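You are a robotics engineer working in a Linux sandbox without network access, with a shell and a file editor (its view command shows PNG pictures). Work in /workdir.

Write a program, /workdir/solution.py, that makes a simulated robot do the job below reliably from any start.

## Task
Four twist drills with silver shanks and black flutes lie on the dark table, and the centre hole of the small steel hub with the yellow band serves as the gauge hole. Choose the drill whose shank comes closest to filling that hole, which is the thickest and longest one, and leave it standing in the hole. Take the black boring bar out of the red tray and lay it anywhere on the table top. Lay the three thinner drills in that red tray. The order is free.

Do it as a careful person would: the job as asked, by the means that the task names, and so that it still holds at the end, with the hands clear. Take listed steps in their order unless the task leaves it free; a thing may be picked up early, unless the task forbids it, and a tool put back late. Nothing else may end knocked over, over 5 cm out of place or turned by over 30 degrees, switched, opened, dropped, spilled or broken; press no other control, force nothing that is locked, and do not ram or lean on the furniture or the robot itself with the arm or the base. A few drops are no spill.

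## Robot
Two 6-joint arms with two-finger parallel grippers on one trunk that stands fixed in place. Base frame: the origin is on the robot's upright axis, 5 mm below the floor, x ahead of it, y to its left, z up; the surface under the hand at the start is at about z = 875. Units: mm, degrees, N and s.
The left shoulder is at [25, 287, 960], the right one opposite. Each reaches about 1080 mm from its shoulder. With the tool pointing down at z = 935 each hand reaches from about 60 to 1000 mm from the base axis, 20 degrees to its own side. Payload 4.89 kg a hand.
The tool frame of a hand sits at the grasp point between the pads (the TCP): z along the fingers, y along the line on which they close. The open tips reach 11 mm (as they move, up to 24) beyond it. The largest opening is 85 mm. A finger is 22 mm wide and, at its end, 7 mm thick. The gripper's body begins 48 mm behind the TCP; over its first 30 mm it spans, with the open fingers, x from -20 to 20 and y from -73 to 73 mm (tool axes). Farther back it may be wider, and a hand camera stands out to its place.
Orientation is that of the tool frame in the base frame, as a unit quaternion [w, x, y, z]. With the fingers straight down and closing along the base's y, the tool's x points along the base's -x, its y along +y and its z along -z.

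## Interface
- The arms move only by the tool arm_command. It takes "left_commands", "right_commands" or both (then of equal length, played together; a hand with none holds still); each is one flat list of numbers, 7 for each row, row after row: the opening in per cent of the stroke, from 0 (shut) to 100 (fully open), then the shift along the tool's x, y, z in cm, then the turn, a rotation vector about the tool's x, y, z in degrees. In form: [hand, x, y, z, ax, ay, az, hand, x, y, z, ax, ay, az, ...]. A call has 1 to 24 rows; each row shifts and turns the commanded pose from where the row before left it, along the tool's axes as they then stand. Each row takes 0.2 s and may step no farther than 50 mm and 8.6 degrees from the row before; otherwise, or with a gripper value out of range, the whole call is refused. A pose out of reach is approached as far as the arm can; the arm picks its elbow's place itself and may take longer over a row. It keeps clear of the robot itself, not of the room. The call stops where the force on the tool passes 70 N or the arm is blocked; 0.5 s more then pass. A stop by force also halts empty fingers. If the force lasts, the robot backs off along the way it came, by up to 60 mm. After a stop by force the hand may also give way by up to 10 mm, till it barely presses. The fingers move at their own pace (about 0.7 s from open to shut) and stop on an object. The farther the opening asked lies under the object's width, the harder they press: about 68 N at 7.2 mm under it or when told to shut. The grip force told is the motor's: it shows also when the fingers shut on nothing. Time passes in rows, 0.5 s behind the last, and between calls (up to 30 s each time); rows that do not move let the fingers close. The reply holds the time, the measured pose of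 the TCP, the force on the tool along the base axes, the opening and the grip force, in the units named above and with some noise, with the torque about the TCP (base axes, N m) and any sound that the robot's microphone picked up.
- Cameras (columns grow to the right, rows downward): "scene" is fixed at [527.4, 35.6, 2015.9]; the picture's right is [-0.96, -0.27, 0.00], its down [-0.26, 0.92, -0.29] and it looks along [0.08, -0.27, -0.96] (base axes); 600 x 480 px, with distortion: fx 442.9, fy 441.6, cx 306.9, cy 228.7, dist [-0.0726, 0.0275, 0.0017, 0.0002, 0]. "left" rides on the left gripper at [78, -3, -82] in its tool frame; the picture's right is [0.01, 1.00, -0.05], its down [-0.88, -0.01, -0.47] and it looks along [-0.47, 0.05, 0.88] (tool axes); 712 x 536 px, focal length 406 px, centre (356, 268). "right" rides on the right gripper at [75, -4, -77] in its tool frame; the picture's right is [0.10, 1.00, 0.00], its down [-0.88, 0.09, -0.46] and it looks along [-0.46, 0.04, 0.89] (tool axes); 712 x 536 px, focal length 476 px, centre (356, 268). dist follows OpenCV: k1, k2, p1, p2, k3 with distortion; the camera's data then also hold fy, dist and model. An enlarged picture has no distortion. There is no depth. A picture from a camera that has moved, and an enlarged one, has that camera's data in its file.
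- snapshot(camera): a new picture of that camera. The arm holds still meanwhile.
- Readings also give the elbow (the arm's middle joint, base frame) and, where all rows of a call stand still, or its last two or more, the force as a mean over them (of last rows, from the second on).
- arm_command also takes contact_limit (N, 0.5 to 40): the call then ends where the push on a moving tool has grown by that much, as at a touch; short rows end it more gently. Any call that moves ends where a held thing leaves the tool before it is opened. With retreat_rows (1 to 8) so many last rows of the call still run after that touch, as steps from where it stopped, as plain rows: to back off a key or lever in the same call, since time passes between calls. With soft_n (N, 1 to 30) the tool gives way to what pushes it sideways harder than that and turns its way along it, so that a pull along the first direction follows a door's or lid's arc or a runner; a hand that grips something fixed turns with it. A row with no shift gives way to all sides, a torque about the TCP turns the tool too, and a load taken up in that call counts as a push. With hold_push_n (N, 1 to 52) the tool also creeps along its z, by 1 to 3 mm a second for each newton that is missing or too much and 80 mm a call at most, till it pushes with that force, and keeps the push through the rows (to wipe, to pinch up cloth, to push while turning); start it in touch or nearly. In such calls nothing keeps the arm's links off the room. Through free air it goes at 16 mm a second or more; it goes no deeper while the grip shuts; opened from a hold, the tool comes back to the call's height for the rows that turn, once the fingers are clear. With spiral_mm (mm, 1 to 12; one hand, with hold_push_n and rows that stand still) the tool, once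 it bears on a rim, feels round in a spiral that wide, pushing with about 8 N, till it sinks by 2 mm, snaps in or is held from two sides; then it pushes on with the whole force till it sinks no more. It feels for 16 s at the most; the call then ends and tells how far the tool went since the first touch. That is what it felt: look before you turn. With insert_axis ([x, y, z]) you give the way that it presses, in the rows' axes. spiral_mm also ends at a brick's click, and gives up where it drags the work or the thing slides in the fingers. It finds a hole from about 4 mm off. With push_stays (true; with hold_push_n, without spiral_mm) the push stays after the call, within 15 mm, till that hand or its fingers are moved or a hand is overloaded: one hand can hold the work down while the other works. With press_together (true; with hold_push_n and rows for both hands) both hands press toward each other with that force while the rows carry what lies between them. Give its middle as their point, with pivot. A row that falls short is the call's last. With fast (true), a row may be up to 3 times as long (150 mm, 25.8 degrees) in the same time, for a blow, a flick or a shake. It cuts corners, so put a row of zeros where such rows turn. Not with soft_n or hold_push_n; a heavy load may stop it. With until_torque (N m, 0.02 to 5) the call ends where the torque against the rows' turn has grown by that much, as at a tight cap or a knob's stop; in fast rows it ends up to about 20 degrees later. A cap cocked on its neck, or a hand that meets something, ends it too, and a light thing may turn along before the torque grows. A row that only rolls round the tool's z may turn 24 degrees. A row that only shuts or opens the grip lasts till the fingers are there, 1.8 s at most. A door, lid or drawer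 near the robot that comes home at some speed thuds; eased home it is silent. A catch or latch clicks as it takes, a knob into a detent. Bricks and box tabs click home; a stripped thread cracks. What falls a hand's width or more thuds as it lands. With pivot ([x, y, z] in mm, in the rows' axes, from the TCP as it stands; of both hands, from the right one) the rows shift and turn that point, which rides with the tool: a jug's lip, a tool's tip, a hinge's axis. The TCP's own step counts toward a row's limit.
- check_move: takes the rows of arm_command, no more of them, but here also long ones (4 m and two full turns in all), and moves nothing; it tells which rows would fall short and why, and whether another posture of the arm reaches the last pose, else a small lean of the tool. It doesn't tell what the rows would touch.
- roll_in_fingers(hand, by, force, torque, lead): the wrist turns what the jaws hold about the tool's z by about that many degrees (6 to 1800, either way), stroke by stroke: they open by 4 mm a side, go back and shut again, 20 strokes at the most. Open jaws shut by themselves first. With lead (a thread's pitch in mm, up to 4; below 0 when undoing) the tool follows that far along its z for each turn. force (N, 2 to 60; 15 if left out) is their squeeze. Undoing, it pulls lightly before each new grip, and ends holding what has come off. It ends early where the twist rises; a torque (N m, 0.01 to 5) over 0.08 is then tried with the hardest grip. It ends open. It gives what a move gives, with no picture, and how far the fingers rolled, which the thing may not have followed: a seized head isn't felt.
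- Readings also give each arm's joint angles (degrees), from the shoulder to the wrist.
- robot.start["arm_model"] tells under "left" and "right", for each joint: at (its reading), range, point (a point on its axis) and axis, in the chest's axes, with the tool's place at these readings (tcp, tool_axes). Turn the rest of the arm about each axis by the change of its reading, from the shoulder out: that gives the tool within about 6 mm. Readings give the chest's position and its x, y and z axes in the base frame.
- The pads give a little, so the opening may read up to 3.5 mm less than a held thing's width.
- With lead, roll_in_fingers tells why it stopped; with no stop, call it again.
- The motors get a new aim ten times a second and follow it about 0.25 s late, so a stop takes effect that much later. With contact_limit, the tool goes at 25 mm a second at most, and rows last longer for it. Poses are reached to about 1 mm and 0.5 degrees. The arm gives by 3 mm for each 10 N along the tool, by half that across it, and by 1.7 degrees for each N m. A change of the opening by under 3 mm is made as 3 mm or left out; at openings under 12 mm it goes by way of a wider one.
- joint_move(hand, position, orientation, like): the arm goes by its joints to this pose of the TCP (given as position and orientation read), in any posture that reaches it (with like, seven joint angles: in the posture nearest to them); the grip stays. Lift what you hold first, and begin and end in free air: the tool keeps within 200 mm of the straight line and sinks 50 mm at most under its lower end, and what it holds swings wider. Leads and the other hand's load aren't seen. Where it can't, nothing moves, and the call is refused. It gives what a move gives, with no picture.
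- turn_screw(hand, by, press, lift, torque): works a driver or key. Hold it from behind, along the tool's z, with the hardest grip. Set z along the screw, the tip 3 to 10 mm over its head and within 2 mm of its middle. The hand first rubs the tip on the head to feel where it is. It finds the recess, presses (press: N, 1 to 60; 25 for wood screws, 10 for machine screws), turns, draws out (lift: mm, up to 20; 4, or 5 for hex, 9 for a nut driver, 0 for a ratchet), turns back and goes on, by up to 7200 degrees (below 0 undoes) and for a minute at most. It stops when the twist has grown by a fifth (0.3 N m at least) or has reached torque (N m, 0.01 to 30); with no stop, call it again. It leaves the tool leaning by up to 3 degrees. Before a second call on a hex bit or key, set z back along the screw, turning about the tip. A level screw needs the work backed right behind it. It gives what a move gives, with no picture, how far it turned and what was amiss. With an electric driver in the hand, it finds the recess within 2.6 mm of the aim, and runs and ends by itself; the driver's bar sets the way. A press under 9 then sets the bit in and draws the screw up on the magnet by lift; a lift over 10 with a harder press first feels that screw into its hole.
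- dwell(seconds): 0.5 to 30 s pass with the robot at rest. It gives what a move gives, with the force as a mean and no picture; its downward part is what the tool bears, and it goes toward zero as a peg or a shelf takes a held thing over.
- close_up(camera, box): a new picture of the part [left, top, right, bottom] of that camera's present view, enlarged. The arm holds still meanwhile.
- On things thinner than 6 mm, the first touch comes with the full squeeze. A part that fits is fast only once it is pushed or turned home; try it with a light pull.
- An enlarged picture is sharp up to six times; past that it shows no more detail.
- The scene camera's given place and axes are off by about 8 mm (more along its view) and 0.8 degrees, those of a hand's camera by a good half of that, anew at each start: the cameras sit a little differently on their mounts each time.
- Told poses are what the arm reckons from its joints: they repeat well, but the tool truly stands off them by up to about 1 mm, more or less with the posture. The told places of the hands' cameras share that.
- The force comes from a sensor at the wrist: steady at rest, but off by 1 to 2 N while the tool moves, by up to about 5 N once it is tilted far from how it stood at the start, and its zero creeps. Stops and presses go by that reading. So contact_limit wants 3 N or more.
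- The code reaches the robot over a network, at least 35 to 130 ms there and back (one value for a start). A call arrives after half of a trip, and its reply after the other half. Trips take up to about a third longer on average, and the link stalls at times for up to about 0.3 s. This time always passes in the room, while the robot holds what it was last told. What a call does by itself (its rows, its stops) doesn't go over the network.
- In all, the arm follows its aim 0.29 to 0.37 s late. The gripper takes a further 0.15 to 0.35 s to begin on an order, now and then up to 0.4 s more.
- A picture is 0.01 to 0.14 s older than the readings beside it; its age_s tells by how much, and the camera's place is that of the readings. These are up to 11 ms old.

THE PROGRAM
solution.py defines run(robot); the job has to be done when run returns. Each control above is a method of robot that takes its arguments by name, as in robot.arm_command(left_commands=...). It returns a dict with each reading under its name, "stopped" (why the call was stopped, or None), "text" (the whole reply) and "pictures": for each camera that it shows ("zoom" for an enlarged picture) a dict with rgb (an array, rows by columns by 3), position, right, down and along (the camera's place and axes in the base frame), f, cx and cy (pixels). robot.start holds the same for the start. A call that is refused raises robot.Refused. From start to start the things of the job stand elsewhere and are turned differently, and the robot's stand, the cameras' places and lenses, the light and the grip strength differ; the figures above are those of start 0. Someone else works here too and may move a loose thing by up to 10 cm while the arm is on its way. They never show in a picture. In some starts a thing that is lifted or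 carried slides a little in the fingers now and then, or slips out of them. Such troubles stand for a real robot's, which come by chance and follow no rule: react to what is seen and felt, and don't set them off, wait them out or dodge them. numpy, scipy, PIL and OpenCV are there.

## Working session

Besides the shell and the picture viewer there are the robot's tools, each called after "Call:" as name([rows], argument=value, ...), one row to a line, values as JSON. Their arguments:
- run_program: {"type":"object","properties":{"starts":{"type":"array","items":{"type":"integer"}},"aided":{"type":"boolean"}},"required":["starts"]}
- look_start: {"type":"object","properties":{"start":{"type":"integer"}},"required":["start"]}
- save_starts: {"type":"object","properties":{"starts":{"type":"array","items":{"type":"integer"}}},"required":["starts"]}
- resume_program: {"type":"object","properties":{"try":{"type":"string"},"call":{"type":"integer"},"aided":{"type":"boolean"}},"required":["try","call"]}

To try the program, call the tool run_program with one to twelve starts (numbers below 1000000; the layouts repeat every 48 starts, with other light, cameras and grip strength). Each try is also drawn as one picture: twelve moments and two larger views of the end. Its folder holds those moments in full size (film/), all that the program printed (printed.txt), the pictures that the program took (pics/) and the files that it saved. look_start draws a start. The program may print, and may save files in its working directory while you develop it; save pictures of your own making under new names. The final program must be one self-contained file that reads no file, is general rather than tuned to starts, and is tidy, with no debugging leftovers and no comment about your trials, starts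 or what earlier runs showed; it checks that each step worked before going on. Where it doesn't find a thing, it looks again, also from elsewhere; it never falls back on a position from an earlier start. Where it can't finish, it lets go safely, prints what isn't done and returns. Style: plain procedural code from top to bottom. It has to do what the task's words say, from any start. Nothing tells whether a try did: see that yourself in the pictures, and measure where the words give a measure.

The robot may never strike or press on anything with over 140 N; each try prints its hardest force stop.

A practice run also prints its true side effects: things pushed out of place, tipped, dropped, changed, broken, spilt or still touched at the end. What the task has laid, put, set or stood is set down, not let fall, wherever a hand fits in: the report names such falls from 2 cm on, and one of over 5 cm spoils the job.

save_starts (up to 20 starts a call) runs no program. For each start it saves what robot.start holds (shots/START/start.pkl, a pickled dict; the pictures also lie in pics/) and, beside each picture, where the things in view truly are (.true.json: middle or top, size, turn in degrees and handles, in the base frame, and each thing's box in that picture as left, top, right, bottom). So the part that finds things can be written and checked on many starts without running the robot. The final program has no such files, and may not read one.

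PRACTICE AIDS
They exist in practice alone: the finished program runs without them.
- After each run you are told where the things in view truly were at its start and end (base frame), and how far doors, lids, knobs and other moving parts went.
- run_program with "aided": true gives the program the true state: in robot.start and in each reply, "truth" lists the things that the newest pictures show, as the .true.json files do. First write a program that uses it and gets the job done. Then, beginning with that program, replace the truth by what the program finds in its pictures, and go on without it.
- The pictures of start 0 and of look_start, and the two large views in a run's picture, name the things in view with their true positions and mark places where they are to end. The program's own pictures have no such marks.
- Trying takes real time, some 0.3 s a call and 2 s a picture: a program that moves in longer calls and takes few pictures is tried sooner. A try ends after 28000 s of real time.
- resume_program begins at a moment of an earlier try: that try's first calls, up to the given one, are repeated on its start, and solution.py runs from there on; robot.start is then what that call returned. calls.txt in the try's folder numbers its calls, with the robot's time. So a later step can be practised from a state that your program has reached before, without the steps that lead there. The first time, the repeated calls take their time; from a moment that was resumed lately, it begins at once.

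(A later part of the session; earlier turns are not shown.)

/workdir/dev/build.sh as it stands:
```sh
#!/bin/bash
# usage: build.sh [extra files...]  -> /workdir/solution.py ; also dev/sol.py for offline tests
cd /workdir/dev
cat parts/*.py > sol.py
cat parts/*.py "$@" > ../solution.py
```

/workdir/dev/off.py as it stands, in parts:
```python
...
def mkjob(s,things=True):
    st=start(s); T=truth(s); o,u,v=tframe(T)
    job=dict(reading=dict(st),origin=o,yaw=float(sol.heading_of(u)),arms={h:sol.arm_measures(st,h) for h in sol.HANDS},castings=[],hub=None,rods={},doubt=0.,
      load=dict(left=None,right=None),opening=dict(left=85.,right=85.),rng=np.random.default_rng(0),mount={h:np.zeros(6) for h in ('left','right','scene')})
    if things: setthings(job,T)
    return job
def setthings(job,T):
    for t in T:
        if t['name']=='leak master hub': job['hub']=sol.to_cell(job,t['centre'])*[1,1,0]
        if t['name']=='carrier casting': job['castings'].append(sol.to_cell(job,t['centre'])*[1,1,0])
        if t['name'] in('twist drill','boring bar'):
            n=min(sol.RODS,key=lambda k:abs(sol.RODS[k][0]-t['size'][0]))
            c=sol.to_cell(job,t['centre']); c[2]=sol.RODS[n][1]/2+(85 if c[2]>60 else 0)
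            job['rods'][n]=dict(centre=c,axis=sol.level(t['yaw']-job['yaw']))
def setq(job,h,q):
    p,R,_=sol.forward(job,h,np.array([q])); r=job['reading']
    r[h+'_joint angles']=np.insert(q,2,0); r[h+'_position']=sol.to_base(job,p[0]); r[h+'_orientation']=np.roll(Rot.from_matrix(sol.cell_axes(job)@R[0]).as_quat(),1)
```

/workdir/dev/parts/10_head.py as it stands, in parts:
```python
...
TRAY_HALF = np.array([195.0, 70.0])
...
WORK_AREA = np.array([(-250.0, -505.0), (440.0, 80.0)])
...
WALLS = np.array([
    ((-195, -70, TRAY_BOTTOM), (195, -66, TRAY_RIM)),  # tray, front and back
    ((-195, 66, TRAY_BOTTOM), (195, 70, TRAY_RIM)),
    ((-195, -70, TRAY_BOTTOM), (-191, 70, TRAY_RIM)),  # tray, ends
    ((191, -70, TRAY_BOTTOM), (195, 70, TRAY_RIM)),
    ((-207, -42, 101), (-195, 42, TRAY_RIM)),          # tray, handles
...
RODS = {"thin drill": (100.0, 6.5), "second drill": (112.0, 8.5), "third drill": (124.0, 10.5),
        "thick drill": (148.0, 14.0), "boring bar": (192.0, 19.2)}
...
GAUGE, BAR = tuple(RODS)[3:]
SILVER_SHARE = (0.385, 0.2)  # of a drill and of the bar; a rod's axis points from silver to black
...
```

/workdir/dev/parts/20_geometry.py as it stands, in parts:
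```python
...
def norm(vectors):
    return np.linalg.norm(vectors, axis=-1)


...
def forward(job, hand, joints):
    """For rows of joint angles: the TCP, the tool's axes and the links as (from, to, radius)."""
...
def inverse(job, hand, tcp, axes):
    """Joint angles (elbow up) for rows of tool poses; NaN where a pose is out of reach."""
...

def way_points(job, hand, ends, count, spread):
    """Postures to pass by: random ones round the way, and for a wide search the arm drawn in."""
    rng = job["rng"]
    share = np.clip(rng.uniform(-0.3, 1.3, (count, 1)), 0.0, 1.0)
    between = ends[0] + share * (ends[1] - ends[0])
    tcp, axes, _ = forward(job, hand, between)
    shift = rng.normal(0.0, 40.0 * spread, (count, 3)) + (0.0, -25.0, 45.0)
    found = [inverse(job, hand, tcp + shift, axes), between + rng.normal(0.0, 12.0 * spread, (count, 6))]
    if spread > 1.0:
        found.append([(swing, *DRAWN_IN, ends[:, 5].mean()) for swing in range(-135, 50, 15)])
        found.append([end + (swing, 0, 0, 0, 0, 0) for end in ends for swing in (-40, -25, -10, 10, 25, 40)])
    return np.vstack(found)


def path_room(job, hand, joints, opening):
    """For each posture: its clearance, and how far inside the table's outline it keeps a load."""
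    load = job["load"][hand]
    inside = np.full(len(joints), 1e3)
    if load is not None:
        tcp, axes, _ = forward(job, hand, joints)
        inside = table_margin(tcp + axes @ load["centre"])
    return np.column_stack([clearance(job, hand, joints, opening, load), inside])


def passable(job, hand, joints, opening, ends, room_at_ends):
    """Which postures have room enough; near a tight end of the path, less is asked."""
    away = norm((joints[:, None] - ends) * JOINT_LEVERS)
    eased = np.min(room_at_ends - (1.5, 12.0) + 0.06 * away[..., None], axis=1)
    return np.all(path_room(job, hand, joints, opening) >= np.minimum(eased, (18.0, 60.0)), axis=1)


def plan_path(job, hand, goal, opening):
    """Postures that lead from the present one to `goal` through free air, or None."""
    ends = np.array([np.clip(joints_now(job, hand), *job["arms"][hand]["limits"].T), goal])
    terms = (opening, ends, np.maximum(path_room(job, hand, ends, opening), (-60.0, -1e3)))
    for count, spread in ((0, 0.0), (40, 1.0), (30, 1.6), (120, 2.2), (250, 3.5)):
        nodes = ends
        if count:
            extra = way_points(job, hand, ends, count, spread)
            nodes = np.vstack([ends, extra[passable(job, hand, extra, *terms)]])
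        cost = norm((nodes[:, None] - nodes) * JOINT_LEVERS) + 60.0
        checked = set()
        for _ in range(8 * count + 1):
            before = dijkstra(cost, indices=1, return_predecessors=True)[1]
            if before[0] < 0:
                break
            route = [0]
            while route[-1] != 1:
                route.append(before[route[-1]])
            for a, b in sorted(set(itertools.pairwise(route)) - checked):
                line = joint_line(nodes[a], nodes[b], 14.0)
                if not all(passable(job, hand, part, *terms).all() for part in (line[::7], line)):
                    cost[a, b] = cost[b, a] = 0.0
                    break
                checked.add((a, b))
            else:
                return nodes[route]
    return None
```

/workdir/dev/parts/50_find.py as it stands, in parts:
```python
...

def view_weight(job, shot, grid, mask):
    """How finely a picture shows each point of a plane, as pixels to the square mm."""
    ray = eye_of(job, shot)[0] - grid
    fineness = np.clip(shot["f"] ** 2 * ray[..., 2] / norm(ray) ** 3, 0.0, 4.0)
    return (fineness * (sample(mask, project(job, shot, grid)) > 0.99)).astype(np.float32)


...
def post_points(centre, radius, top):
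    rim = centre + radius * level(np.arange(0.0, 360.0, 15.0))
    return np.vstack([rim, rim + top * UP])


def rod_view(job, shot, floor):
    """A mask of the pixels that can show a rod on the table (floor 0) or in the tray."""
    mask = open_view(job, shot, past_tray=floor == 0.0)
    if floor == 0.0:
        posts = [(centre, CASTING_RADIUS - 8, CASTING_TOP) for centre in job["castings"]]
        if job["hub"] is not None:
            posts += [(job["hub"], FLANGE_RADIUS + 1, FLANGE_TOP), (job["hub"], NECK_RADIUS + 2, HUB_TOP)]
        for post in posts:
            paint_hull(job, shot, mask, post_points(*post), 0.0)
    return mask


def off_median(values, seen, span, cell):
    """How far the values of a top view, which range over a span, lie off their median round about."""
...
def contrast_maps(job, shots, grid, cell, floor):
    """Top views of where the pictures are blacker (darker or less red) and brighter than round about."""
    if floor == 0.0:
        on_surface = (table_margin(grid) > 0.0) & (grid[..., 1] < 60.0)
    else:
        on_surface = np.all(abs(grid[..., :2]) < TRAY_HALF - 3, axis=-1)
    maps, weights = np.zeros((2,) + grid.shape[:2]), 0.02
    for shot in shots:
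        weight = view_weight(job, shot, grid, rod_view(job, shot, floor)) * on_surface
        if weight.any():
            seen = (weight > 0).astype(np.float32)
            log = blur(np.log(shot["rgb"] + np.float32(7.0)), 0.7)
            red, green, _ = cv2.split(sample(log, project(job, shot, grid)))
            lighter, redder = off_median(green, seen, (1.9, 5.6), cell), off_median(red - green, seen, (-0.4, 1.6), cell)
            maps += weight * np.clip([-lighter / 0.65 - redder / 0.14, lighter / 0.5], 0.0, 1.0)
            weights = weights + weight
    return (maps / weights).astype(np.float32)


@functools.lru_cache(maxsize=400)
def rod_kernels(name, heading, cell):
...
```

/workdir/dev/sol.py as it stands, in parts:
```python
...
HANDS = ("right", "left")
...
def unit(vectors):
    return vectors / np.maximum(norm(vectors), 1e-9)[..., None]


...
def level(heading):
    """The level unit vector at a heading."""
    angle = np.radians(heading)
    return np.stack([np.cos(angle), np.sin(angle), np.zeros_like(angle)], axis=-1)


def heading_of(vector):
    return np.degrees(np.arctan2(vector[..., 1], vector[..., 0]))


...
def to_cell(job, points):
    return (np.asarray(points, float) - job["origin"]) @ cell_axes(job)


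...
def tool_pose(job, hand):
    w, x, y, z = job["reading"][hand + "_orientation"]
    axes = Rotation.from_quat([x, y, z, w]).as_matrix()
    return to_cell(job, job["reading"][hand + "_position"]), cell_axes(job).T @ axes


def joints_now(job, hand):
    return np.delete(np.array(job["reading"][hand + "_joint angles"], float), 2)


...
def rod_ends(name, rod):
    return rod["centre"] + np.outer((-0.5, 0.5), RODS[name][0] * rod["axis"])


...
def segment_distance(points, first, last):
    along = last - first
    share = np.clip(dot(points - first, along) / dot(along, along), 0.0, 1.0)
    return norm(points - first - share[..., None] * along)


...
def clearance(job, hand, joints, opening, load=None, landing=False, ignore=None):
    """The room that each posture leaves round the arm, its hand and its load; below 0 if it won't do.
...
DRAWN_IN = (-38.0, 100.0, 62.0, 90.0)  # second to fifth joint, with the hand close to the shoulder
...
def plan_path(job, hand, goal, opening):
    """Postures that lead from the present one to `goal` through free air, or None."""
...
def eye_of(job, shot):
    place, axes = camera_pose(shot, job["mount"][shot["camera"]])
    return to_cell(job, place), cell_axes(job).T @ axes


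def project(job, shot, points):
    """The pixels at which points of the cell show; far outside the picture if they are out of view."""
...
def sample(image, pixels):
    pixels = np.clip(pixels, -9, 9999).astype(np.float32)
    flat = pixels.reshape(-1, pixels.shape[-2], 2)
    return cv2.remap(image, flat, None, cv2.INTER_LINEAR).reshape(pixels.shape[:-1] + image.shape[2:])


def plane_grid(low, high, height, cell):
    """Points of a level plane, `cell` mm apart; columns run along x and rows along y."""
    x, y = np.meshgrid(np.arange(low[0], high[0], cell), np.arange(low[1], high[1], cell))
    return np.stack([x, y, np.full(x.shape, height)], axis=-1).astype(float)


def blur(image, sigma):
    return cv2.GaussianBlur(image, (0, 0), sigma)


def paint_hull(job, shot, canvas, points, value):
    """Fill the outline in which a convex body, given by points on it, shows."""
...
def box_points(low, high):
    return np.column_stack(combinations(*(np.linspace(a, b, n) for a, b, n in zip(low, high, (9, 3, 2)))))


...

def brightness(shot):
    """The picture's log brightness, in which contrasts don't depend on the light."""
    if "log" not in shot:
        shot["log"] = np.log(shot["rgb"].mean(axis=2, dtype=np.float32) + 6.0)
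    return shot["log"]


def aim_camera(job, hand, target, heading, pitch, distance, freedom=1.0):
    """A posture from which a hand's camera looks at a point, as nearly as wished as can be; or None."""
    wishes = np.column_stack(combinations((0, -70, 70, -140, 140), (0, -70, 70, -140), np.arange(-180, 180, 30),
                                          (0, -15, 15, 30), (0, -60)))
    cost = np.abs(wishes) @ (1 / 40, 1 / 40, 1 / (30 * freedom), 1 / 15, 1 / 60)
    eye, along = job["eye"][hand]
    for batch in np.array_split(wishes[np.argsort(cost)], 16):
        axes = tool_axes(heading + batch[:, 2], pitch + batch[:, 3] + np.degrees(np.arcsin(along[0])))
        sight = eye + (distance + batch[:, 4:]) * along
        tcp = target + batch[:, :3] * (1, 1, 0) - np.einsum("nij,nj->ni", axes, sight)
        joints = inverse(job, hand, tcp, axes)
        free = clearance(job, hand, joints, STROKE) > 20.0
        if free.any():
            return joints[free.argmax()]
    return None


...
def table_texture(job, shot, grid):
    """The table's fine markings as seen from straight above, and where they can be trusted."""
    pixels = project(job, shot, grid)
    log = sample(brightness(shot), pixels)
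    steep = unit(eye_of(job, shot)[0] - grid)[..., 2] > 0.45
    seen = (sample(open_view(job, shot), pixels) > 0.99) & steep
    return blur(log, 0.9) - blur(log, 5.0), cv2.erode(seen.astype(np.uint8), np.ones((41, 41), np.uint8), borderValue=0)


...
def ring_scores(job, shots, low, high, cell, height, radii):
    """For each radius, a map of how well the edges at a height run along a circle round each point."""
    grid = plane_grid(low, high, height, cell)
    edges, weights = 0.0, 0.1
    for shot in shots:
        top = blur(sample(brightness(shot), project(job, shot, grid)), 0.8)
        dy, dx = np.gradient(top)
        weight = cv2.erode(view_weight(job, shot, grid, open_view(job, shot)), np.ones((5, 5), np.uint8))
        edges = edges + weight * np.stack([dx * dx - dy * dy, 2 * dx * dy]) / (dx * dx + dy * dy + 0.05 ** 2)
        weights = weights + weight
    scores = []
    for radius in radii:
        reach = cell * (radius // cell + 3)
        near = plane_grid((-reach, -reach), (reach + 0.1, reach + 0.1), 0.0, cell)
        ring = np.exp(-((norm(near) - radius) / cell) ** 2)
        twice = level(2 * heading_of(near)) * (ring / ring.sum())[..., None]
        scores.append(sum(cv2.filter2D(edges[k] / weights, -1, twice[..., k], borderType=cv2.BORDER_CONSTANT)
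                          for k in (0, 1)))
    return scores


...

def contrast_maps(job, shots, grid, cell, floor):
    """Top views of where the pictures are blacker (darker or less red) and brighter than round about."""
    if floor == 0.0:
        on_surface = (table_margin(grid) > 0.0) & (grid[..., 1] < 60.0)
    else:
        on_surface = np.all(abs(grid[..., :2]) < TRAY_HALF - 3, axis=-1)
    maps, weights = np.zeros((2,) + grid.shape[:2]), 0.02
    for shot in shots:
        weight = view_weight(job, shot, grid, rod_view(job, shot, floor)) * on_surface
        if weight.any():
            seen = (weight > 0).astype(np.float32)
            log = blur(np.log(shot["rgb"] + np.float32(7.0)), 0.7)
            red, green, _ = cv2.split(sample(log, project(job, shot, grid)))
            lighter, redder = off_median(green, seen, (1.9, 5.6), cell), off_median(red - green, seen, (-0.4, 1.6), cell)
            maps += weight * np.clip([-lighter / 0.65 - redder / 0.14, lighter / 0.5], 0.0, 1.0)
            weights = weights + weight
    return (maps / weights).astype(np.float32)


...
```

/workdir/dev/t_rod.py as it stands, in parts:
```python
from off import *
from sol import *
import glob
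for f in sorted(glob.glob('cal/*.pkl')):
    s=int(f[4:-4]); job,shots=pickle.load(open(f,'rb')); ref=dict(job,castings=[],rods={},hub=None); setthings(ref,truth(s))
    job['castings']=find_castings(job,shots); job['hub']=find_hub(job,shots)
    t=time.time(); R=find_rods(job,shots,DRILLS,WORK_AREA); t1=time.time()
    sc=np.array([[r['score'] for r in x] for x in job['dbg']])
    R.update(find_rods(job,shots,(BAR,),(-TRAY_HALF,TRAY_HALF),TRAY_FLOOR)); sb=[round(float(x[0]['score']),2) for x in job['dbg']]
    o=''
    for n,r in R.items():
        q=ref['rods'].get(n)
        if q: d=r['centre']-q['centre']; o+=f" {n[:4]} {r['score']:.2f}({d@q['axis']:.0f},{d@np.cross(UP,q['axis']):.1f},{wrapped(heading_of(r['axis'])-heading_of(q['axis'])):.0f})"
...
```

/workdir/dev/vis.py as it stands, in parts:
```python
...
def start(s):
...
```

```bash
cd /workdir/dev; python3 - <<'EOF'
p='parts/50_find.py'; s=open(p).read()
a=s.index("@functools.lru_cache")
s=s[:a]+'''@functools.lru_cache(maxsize=None)
def rod_kernels(name, heading, cell):
    """Weights that answer to a rod's black part and to its silver part, each against what lies round it."""
    length, thickness = RODS[name]
    reach = cell * ((abs(level(heading)) * length / 2 + 26) // cell)
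    near = plane_grid(-reach, reach + 0.1, 0.0, cell)
    along, aside = near @ level(heading) + length / 2, abs(near @ level(heading + 90.0)) - thickness / 2
    joint = SILVER_SHARE[name == BAR] * length

    def patch(first, last, inner=-99.0, outer=0.0):
        depth = np.minimum(np.minimum(along - first, last - along), np.minimum(aside - inner, outer - aside))
        cover = np.clip(depth / cell + 0.5, 0.0, 1.0).astype(np.float32)
        return cover / cover.sum()

    black = (0.75 * patch(joint, length) + 0.25 * patch(length - 12, length - 1)
             - 0.75 * patch(joint, length, 5, 12) - 0.25 * patch(length + 3, length + 14))
    silver = (0.7 * patch(0, joint, outer=-0.5) + 0.15 * patch(0, 8) + 0.15 * patch(joint - 8, joint)
              - 0.5 * patch(0, joint, 1.5, 5) - 0.25 * patch(-12, -3) - 0.25 * patch(joint + 1, joint + 10))
    return black, silver


def best_rod(maps, name, headings, cell):
    """Where a rod fits contrast maps best: the score, the heading, and the row and column."""
    scores = []
    for heading in headings:
        black, silver = (cv2.filter2D(image, -1, kernel, borderType=cv2.BORDER_CONSTANT)
                         for image, kernel in zip((maps[0], maps[1] - 0.5 * maps[0]), rod_kernels(name, heading, cell)))
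        scores.append(np.maximum(black, 0.0) * np.maximum(silver + 0.25 * black, 0.0))
    turn, row, column = np.unravel_index(np.argmax(scores), np.shape(scores))
    return np.sqrt(scores[turn][row, column]), headings[turn], (row, column)


def fit_rod(job, shots, name, rod, floor):
    """The lying rod that fits best near a rough one, with its score."""
    length, thickness = RODS[name]
    heading = heading_of(rod["axis"])
    near = plane_grid((-length / 2 - 32, -36), (length / 2 + 32, 36), 0.0, 1.0)
    grid = np.append(rod["centre"][:2], floor + thickness / 2) + near[..., :2] @ level(heading + np.array([0, 90]))
    score, turn, spot = best_rod(contrast_maps(job, shots, grid, 1.0, floor), name, np.arange(-10.0, 11.0), 1.0)
    return {"centre": grid[spot], "axis": level(heading + turn), "score": score * (thickness / 10) ** 0.12}


def erase_rod(maps, grid, name, rod):
    maps[:, segment_distance(grid, *rod_ends(name, rod)) < RODS[name][1] / 2 + 9.0] = 0.0


def find_rods(job, shots, names, floor):
    """Those of the named rods that show on the table (floor 0) or in the tray, beside the known ones."""
    grid = plane_grid(*((-TRAY_HALF, TRAY_HALF) if floor else WORK_AREA), floor + 5.0, 2.0)
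    maps = contrast_maps(job, shots, grid, 2.0, floor)
    for name, rod in job["rods"].items():
        erase_rod(maps, grid, name, rod)
    fits = []
    for _ in range(len(names) + 1):
        _, heading, spot = max(best_rod(maps, name, np.arange(0.0, 360.0, 6.0), 2.0) for name in names[::-2])
        fits.append([fit_rod(job, shots, name, {"centre": grid[spot], "axis": level(heading)}, floor) for name in names])
        erase_rod(maps, grid, *max(zip(names, fits[-1]), key=lambda fit: fit[1]["score"]))
    job["dbg"] = fits  #DEV
    scores = np.array([[rod["score"] for rod in rods] for rods in fits])
    pairs = zip(*linear_sum_assignment(scores * (scores > ROD_SEEN), maximize=True))
    return {names[n]: fits[k][n] for k, n in pairs if scores[k, n] > ROD_SEEN}


'''
s=s.replace('''def view_weight''','''ROD_SEEN = 0.42  # the score from which on a rod counts as seen


def view_weight''',1)
s=s.replace('''            paint_hull(job, shot, mask, post_points(*post), 0.0)
''','''            paint_hull(job, shot, mask, post_points(*post), 0.0)
    else:
        for low, high in WALLS[:4]:
            paint_hull(job, shot, mask, box_points(low, high), 0.0)
''')
s=s.replace('''        weight = view_weight(job, shot, grid, rod_view(job, shot, floor)) * on_surface
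''','''        steep = unit(eye_of(job, shot)[0] - grid)[..., 2] > (0.6 if floor else 0.2)
        weight = view_weight(job, shot, grid, rod_view(job, shot, floor)) * (on_surface & steep)
''')
open(p,'w').write(s)
p='off.py'; s=open(p).read()
s=s.replace("sol.level(t['yaw']-job['yaw']))","sol.level(t['yaw']-job['yaw']+180.*(n==sol.BAR)))")
open(p,'w').write(s)
p='t_rod.py'; s=open(p).read()
s=s.replace("DRILLS,WORK_AREA","DRILLS,0.").replace("(BAR,),(-TRAY_HALF,TRAY_HALF),","(BAR,),")
open(p,'w').write(s)
EOF
./build.sh collect1.py; python3 t_rod.py
```

```text
109  seco 0.97(1,-0.0,-2) thir 0.80(3,-0.4,-1) thic 0.93(-2,1.1,1) thin 0.82(-1,-0.5,1) bori 0.76(-3,-1.8,3) own [1 1 3 0] rest [0.28] [0.29] 8.5
12  thir 0.76(2,1.9,-2) thic 0.89(-0,0.3,1) seco 0.76(4,-0.4,-0) thin 0.86(0,-0.4,-0) bori 0.81(-0,-3.8,3) own [1 3 1 0] rest [0.56] [0.36] 7.8
13  seco 0.98(2,-0.6,-1) thic 0.95(-3,1.4,3) thin 0.85(-0,0.6,-0) thir 0.71(5,0.2,-0) own [1 3 0 1] rest [0.23] [0.0] 7.7
139  thir 0.91(1,0.8,-1) seco 0.88(-0,1.4,1) thic 0.87(3,0.1,1) thin 0.91(-0,1.2,-1) bori 0.77(-3,-4.2,1) own [2 1 3 0] rest [0.24] [0.3] 7.7
14  seco 0.96(1,-0.5,-1) thic 0.87(-1,0.9,1) thir 0.84(0,1.1,1) thin 0.88(-0,0.8,-1) bori 0.78(-1,-2.5,0) own [1 3 2 0] rest [0.44] [0.27] 8.0
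18  seco 0.88(-1,0.1,0) thic 0.88(-2,0.3,1) thin 0.80(-1,0.0,-2) thir 0.68(-0,0.0,2) bori 0.80(1,-3.7,2) own [1 3 0 2] rest [0.2] [0.43] 7.7
22  seco 0.99(-0,-0.0,2) thir 0.78(-2,1.4,-1) thic 0.83(5,-0.7,1) thin 0.79(0,0.8,0) bori 0.74(-2,-4.6,2) own [1 1 3 0] rest [0.31] [0.27] 8.3
27  thir 0.82(-0,0.9,-1) seco 0.81(3,-0.9,0) thin 0.89(1,0.6,-1) thic 0.79(3,0.2,1) bori 0.79(-1,-4.2,2) own [1 0 0 3] rest [0.19] [0.32] 8.6
29  seco 0.96(0,0.5,2) thir 0.88(0,0.8,2) thic 0.88(1,-0.6,1) thin 0.80(1,0.4,1) bori 0.80(0,-3.5,2) own [1 2 3 0] rest [0.22] [0.34] 8.4
3  seco 0.95(-0,1.7,2) thic 0.93(-0,-0.1,1) thir 0.83(-0,-0.6,1) thin 0.83(-0,-0.2,1) own [1 3 1 0] rest [0.24] [0.05] 8.5
33  seco 0.94(0,0.7,0) thic 0.93(2,-0.5,-1) thin 0.83(-1,-0.4,-1) thir 0.71(-1,0.3,-1) own [1 3 0 2] rest [0.25] [0.02] 8.1
42  seco 0.94(-2,0.3,1) thic 0.89(1,-1.7,-0) thin 0.94(-1,0.9,-0) thir 0.79(-2,0.3,2) own [1 3 0 2] rest [0.32] [0.0] 7.4
43  seco 0.92(0,-0.9,1) thir 0.83(-1,-0.2,-1) thic 0.85(3,2.8,1) thin 0.88(0,-1.6,-0) own [1 2 3 0] rest [0.24] [0.17] 8.4
46  seco 0.81(-0,1.1,2) thir 0.76(-1,-1.4,3) thic 0.78(-0,2.1,1) thin 0.68(0,-0.4,-2) bori 0.79(-2,-4.6,2) own [1 2 3 0] rest [0.26] [0.35] 8.7
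```

```bash
cd /workdir/dev; python3 - <<'EOF'
p='parts/50_find.py'; s=open(p).read()
s=s.replace('''def contrast_maps(job, shots, grid, cell, floor):
    """Top views of where the pictures are blacker (darker or less red) and brighter than round about."""''','''def contrast_maps(job, shots, grid, cell, floor):
    """Top views of where the pictures are blacker (darker or less red), and brighter, than round about."""''')
a=s.index("def fit_rod")
s=s[:a]+'''def without_rods(maps, grid, rods):
    """Contrast maps from which rods, given as (name, rod), are wiped out."""
    for name, rod in rods:
        maps = maps * (segment_distance(grid, *rod_ends(name, rod)) > RODS[name][1] / 2 + 7.0)
    return maps


def fit_rod(job, shots, name, rod, floor, others):
    """The lying rod that fits best near a rough one, with its score."""
    length, thickness = RODS[name]
    heading = heading_of(rod["axis"])
    near = plane_grid((-length / 2 - 32, -36), (length / 2 + 32, 36), 0.0, 1.0)
    grid = np.append(rod["centre"][:2], floor + thickness / 2) + near[..., :2] @ level(heading + np.array([0, 90]))
    maps = without_rods(contrast_maps(job, shots, grid, 1.0, floor), grid, others)
    score, turn, spot = best_rod(maps, name, np.arange(-10.0, 11.0), 1.0)
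    return {"centre": grid[spot], "axis": level(heading + turn), "score": score * (thickness / 10) ** 0.12}


def find_rods(job, shots, names, floor):
    """Those of the named rods that show on the table (floor 0) or in the tray, beside the known ones."""
    grid = plane_grid(*((-TRAY_HALF, TRAY_HALF) if floor else WORK_AREA), floor + 5.0, 2.0)
    maps = contrast_maps(job, shots, grid, 2.0, floor)
    fits, others = [], list(job["rods"].items())
    for _ in range(len(names) + 1):
        maps = without_rods(maps, grid, others)
        _, heading, spot = max(best_rod(maps, name, np.arange(0.0, 360.0, 6.0), 2.0) for name in names[::-2])
        rough = {"centre": grid[spot], "axis": level(heading)}
        fits.append([fit_rod(job, shots, name, rough, floor, others) for name in names])
        others.append(max(zip(names, fits[-1]), key=lambda fit: fit[1]["score"]))
    job["dbg"] = fits  #DEV
    scores = np.array([[rod["score"] for rod in rods] for rods in fits])
    pairs = zip(*linear_sum_assignment(scores * (scores > ROD_SEEN), maximize=True))
    return {names[n]: fits[k][n] for k, n in pairs if scores[k, n] > ROD_SEEN}


'''
s=s.replace('''            log = blur(np.log(shot["rgb"] + np.float32(7.0)), 0.7)
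            red, green, _ = cv2.split(sample(log, project(job, shot, grid)))
''','''            red, green, _ = cv2.split(sample(log_colours(shot), project(job, shot, grid)))
''')
s=s.replace("top = blur(sample(brightness(shot), project(job, shot, grid)), 0.8)","top = blur(sample(log_colours(shot), project(job, shot, grid)).mean(axis=2), 0.6)")
open(p,'w').write(s)
p='parts/40_camera.py'; s=open(p).read()
a=s.index("def brightness"); b=s.index("def aim_camera")
s=s[:a]+'''def log_colours(shot):
    """The picture's logarithm, in which contrasts don't depend on the light."""
    if "log" not in shot:
        shot["log"] = blur(np.log(shot["rgb"] + np.float32(7.0)), 0.6)
    return shot["log"]


'''+s[b:]
open(p,'w').write(s)
p='parts/45_calib.py'; s=open(p).read()
s=s.replace("log = sample(brightness(shot), pixels)","log = sample(log_colours(shot), pixels).mean(axis=2)")
open(p,'w').write(s)
EOF
./build.sh collect1.py; python3 t_rod.py | cut -d' ' -f1,14- ; ls ../shots
cat > t_plan.py <<'EOF'
from off import *
from sol import *
import sys,os
for s in sorted(int(x) for x in os.listdir('../shots')):
    job=mkjob(s,False); job['doubt']=0.
    o=''
    for h in HANDS:
        p=tool_pose(job,h)[0]; c=clearance(job,h,joints_now(job,h)[None],85.)[0]
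        o+=f" {h} {p.round()} {c:.0f}"
    if min(float(x) for x in [o.split(']')[1].split()[0],o.split(']')[2]])<30 or tool_pose(job,'left')[0][1]>40: print(s,o)
EOF
python3 t_plan.py
```

```text
109 [1 1 3 0] rest [0.26] [0.16] 7.7
12 [1 3 1 0] rest [0.3] [0.14] 7.3
13 0 1] rest [0.23] [0.0] 7.1
139 [2 1 3 0] rest [0.24] [0.18] 7.5
14 [1 3 2 0] rest [0.44] [0.14] 7.6
18 [1 3 0 2] rest [0.22] [0.17] 7.6
22 [1 1 3 0] rest [0.3] [0.15] 7.3
27 [1 0 0 3] rest [0.19] [0.15] 7.3
29 [1 2 3 0] rest [0.22] [0.14] 7.1
3 1 0] rest [0.24] [0.0] 7.1
33 0 2] rest [0.26] [0.0] 6.6
42 0 2] rest [0.32] [0.0] 6.2
43 3 0] rest [0.24] [0.13] 6.7
46 [1 2 3 0] rest [0.26] [0.15] 7.2
0
1
10
1002
1003
109
11
12
13
138
139
14
15
16
17
18
186
19
2
20
21
22
23
24
25
26
27
28
29
3
30
31
32
33
34
35
36
37
38
39
4
40
41
42
43
44
45
46
47
48
49
5
6
61
7
8
9
90
91
96
2  right [  70. -372.  237.] 107 left [-280.   18.  254.] 14
13  right [ -96. -638.  312.] 107 left [-120. -193.  271.] 17
17  right [  -2. -382.  310.] 108 left [-292.   89.  240.] 4
20  right [ -37. -452.  287.] 107 left [-271.   26.  251.] 0
26  right [ -19. -411.  274.] 108 left [-300.   27.  231.] 21
32  right [ -40. -396.  322.] 107 left [-257.    0.  306.] 20
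36  right [  11. -354.  252.] 108 left [-343.  104.  229.] 59
42  right [  -6. -553.  253.] 96 left [-135.  296.  231.] 29
61  right [ -10. -604.  280.] 95 left [-282.   34.  298.] 13
90  right [  -5. -557.  244.] 97 left [-140.  293.  291.] 24
109  right [ -10. -640.  232.] 106 left [-279.  157.  328.] -8
138  right [  -7. -541.  236.] 91 left [-157. -137.  282.] -0
186  right [ -96. -530.  320.] 107 left [-119.  307.  278.] 27
```

```bash
cd /workdir/dev; cat > t_plan.py <<'EOF'
from off import *
from sol import *
import sys,os
for s in (42,90,186,138,109,61,13,17,20,36):
    job=mkjob(s,True); job['doubt']=0.
    setq(job,'right',np.array([-60,*DRAWN_IN,0.]))
    st=start(s); job['eye']={}
    h='left'; tcp,axes=tool_pose(job,h); e,a=eye_of(job,dict(st['pictures'][h],camera=h)); job['eye'][h]=((e-tcp)@axes,a[:,2]@axes)
    q=aim_camera(job,h,np.array((-80,-340,0.)),30,12,350)
    print(s,job['origin'].round(),round(job['yaw']),to_cell(job,job['arms'][h]['root']).round(),joints_now(job,h),q.round())
    for seed in range(2):
        job['rng']=np.random.default_rng(seed)
        t=time.time(); P=plan_path(job,h,q,85.); print('   ',None if P is None else P[1:-1].round().tolist(),round(time.time()-t,1))
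print(job['arms'])
EOF
python3 t_plan.py
```

```text
42 [470. 603. 870.] 1 [-412. -177.   90.] [-74.4   5.7  90.1  95.9  90.  -74.5] [  2. -14. 104.  76.  81.  31.]
    None 11.6
    [[-99.0, 6.0, 90.0, 96.0, 90.0, -74.0], [-105.0, -38.0, 100.0, 62.0, 90.0, -22.0], [-75.0, -38.0, 100.0, 62.0, 90.0, -22.0]] 1.6
90 [470. 603. 870.] 1 [-412. -178.   90.] [-74.8   4.7  82.4  87.1  90.2 -75.2] [  2. -12. 104.  76.  80.  32.]
    None 12.0
    [[-100.0, 5.0, 82.0, 87.0, 90.0, -75.0], [-105.0, -38.0, 100.0, 62.0, 90.0, -22.0], [-75.0, -38.0, 100.0, 62.0, 90.0, -22.0]] 1.9
186 [470. 603. 870.] 1 [-412. -178.   90.] [-73.2   8.   80.8  88.8  90.  -73.2] [  3. -15. 105.  81.  84.  33.]
    None 11.6
    [[-98.0, 8.0, 81.0, 89.0, 90.0, -73.0], [-105.0, -38.0, 100.0, 62.0, 90.0, -20.0], [-75.0, -38.0, 100.0, 62.0, 90.0, -20.0]] 1.6
138 [470. 603. 870.] 1 [-412. -178.   90.] [-40.9 -37.4 113.2  75.6  90.  -40.9] [  2. -16. 106.  81.  85.  32.]
    [] 0.0
    [] 0.0
109 [436. 654. 872.] 4 [-392. -205.   88.] [-97.7 -17.7  96.3  78.6  90.1 -97.7] [ -9. -20. 108.  71.  83.  24.]
    [[-105.0, -38.0, 100.0, 62.0, 90.0, -37.0]] 1.3
    [[-105.0, -38.0, 100.0, 62.0, 90.0, -37.0]] 1.3
61 [436. 654. 872.] 4 [-392. -205.   88.] [-100.2  -36.1  110.    73.9   90.  -100.2] [ -6. -19. 107.  76.  83.  27.]
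    [[-105.0, -47.0, 128.0, 73.0, 86.0, -98.0], [-68.0, -30.0, 128.0, 61.0, 93.0, -60.0]] 0.4
    [[-90.0, -38.0, 100.0, 62.0, 90.0, -36.0]] 1.1
13 [436. 654. 872.] 4 [-393. -205.   88.] [-36.6 -35.7 113.9  78.4  89.9 -36.6] [ -9. -22. 109.  76.  85.  25.]
    [] 0.0
    [] 0.0
17 [779.  76. 862.] -42 [-764. -226.   98.] [-5.3  8.4 86.9 95.3 90.  -5.3] [38. 34. 49. 67. 82. 25.]
    [[-9.0, 4.0, 92.0, 97.0, 90.0, -9.0], [11.0, 6.0, 82.0, 85.0, 88.0, 8.0]] 0.3
    [[-6.0, 5.0, 85.0, 90.0, 90.0, -6.0], [18.0, 6.0, 65.0, 59.0, 102.0, 11.0]] 0.3
20 [775. 213. 878.] -39 [-685. -291.   82.] [-13.2   1.7  90.4  92.2  90.  -13.2] [31. 20. 68. 75. 85. 21.]
    [] 0.0
    [] 0.0
36 [778. 137. 870.] -43 [-719. -280.   90.] [-17.3   4.1  92.1  96.2  90.  -17.3] [35. 23. 63. 77. 86. 22.]
    [[-0.0, -1.0, 90.0, 87.0, 89.0, -3.0]] 0.1
    [[-16.0, 2.0, 91.0, 93.0, 90.0, -16.0], [-0.0, 2.0, 93.0, 94.0, 89.0, -3.0]] 0.4
{'right': {'side': -1.0, 'limits': array([[-166.,  166.],
       [ -91.,  108.],
       [  14.,  150.],
       [ -62.,  269.],
       [  25.,  155.],
       [-171.,  171.]]), 'root': array([  60.1, -420.1,  959.9]), 'shoulder': np.float64(138.0486), 'elbow': np.float64(7.013290000000012), 'offset': np.float64(134.03984000000003), 'upper': np.float64(425.0208000297756), 'fore': np.float64(392.0124870460124), 'wrist': np.float64(99.94594000000004), 'tool': np.float64(241.96707999999998)}, 'left': {'side': 1.0, 'limits': array([[-166.,  166.],
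       [ -91.,  108.],
       [  14.,  150.],
       [ -62.,  269.],
       [  25.,  155.],
       [-171.,  171.]]), 'root': array([ 60.1, 419.9, 959.9]), 'shoulder': np.float64(-138.03692), 'elbow': np.float64(-7.013829999999988), 'offset': np.float64(-134.01736), 'upper': np.float64(425.00261870014435), 'fore': np.float64(392.002308666671), 'wrist': np.float64(100.07652999999995), 'tool': np.float64(242.07376)}}
```

View /workdir/shots/42/pics/000_scene.png

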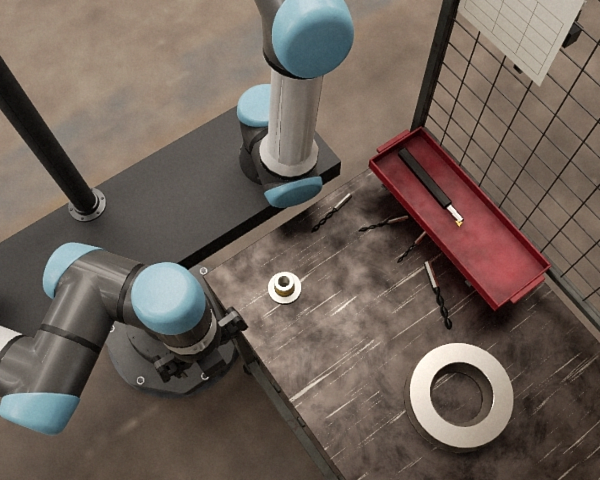

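```bash
cd /workdir/dev; python3 - <<'EOF'
p='parts/20_geometry.py'; s=open(p).read()
a=s.index("def way_points"); b=s.index("def path_room")
s=s[:a]+'''def way_points(job, hand, ends):
    """Ever wider sets of postures to pass by: none, up and off the fence, the arm drawn in, and at random."""
    yield ends[:0]
    tcp, axes, _ = forward(job, hand, ends)
    backed = np.vstack([inverse(job, hand, tcp + (0, -back, up), axes)
                        for back, up in ((0, 70), (60, 0), (60, 60), (130, 0), (130, 130), (210, 40))])
    yield backed
    swung = [end + (swing, 0, 0, 0, 0, 0) for end in ends for swing in (-40, -25, -10, 10, 25)]
    swung += [(swing, *DRAWN_IN, ends[:, 5].mean()) for swing in range(-120, 1, 15)]
    yield np.array(swung)
    for count, spread in ((25, 1.0), (40, 1.6), (80, 2.5)):
        between = ends[0] + np.clip(job["rng"].uniform(-0.5, 1.5, (count, 1)), 0.0, 1.0) * (ends[1] - ends[0])
        tcp, axes, _ = forward(job, hand, between)
        shifted = inverse(job, hand, tcp + job["rng"].normal((0.0, -25.0, 45.0), 40.0 * spread, (count, 3)), axes)
        yield np.vstack([backed, swung, shifted, job["rng"].normal(between, 12.0 * spread)])


'''+s[b:]
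a=s.index("    for count, spread in ((0, 0.0)"); b=s.index("        cost = norm((nodes")
s=s[:a]+'''    for extra in way_points(job, hand, ends):
        nodes = np.vstack([ends, extra[passable(job, hand, extra, *terms)]])
'''+s[b:]
s=s.replace("for _ in range(8 * count + 1):","for _ in range(400):")
open(p,'w').write(s)
EOF
./build.sh collect1.py; python3 t_plan.py | head -30
```

```text
42 [470. 603. 870.] 1 [-412. -177.   90.] [-74.4   5.7  90.1  95.9  90.  -74.5] [  2. -14. 104.  76.  81.  31.]
    [[-99.0, 6.0, 90.0, 96.0, 90.0, -74.0], [-105.0, -38.0, 100.0, 62.0, 90.0, -22.0], [-75.0, -38.0, 100.0, 62.0, 90.0, -22.0]] 0.2
    [[-99.0, 6.0, 90.0, 96.0, 90.0, -74.0], [-105.0, -38.0, 100.0, 62.0, 90.0, -22.0], [-75.0, -38.0, 100.0, 62.0, 90.0, -22.0]] 0.2
90 [470. 603. 870.] 1 [-412. -178.   90.] [-74.8   4.7  82.4  87.1  90.2 -75.2] [  2. -12. 104.  76.  80.  32.]
    [[-100.0, 5.0, 82.0, 87.0, 90.0, -75.0], [-105.0, -38.0, 100.0, 62.0, 90.0, -22.0], [-75.0, -38.0, 100.0, 62.0, 90.0, -22.0]] 0.2
    [[-100.0, 5.0, 82.0, 87.0, 90.0, -75.0], [-105.0, -38.0, 100.0, 62.0, 90.0, -22.0], [-75.0, -38.0, 100.0, 62.0, 90.0, -22.0]] 0.2
186 [470. 603. 870.] 1 [-412. -178.   90.] [-73.2   8.   80.8  88.8  90.  -73.2] [  3. -15. 105.  81.  84.  33.]
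    [[-98.0, 8.0, 81.0, 89.0, 90.0, -73.0], [-105.0, -38.0, 100.0, 62.0, 90.0, -20.0], [-75.0, -38.0, 100.0, 62.0, 90.0, -20.0]] 0.2
    [[-98.0, 8.0, 81.0, 89.0, 90.0, -73.0], [-105.0, -38.0, 100.0, 62.0, 90.0, -20.0], [-75.0, -38.0, 100.0, 62.0, 90.0, -20.0]] 0.2
138 [470. 603. 870.] 1 [-412. -178.   90.] [-40.9 -37.4 113.2  75.6  90.  -40.9] [  2. -16. 106.  81.  85.  32.]
    [] 0.0
    [] 0.0
109 [436. 654. 872.] 4 [-392. -205.   88.] [-97.7 -17.7  96.3  78.6  90.1 -97.7] [ -9. -20. 108.  71.  83.  24.]
    [[-105.0, -38.0, 100.0, 62.0, 90.0, -37.0]] 0.1
    [[-105.0, -38.0, 100.0, 62.0, 90.0, -37.0]] 0.1
61 [436. 654. 872.] 4 [-392. -205.   88.] [-100.2  -36.1  110.    73.9   90.  -100.2] [ -6. -19. 107.  76.  83.  27.]
    [[-102.0, -41.0, 102.0, 61.0, 90.0, -102.0]] 0.0
    [[-102.0, -41.0, 102.0, 61.0, 90.0, -102.0]] 0.0
13 [436. 654. 872.] 4 [-393. -205.   88.] [-36.6 -35.7 113.9  78.4  89.9 -36.6] [ -9. -22. 109.  76.  85.  25.]
    [] 0.0
    [] 0.0
17 [779.  76. 862.] -42 [-764. -226.   98.] [-5.3  8.4 86.9 95.3 90.  -5.3] [38. 34. 49. 67. 82. 25.]
    [[0.0, -38.0, 100.0, 62.0, 90.0, 10.0]] 0.1
    [[0.0, -38.0, 100.0, 62.0, 90.0, 10.0]] 0.1
20 [775. 213. 878.] -39 [-685. -291.   82.] [-13.2   1.7  90.4  92.2  90.  -13.2] [31. 20. 68. 75. 85. 21.]
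    [] 0.0
    [] 0.0
36 [778. 137. 870.] -43 [-719. -280.   90.] [-17.3   4.1  92.1  96.2  90.  -17.3] [35. 23. 63. 77. 86. 22.]
    [[-14.0, -2.0, 89.0, 88.0, 90.0, -14.0]] 0.0
    [[-14.0, -2.0, 89.0, 88.0, 90.0, -14.0]] 0.0
```

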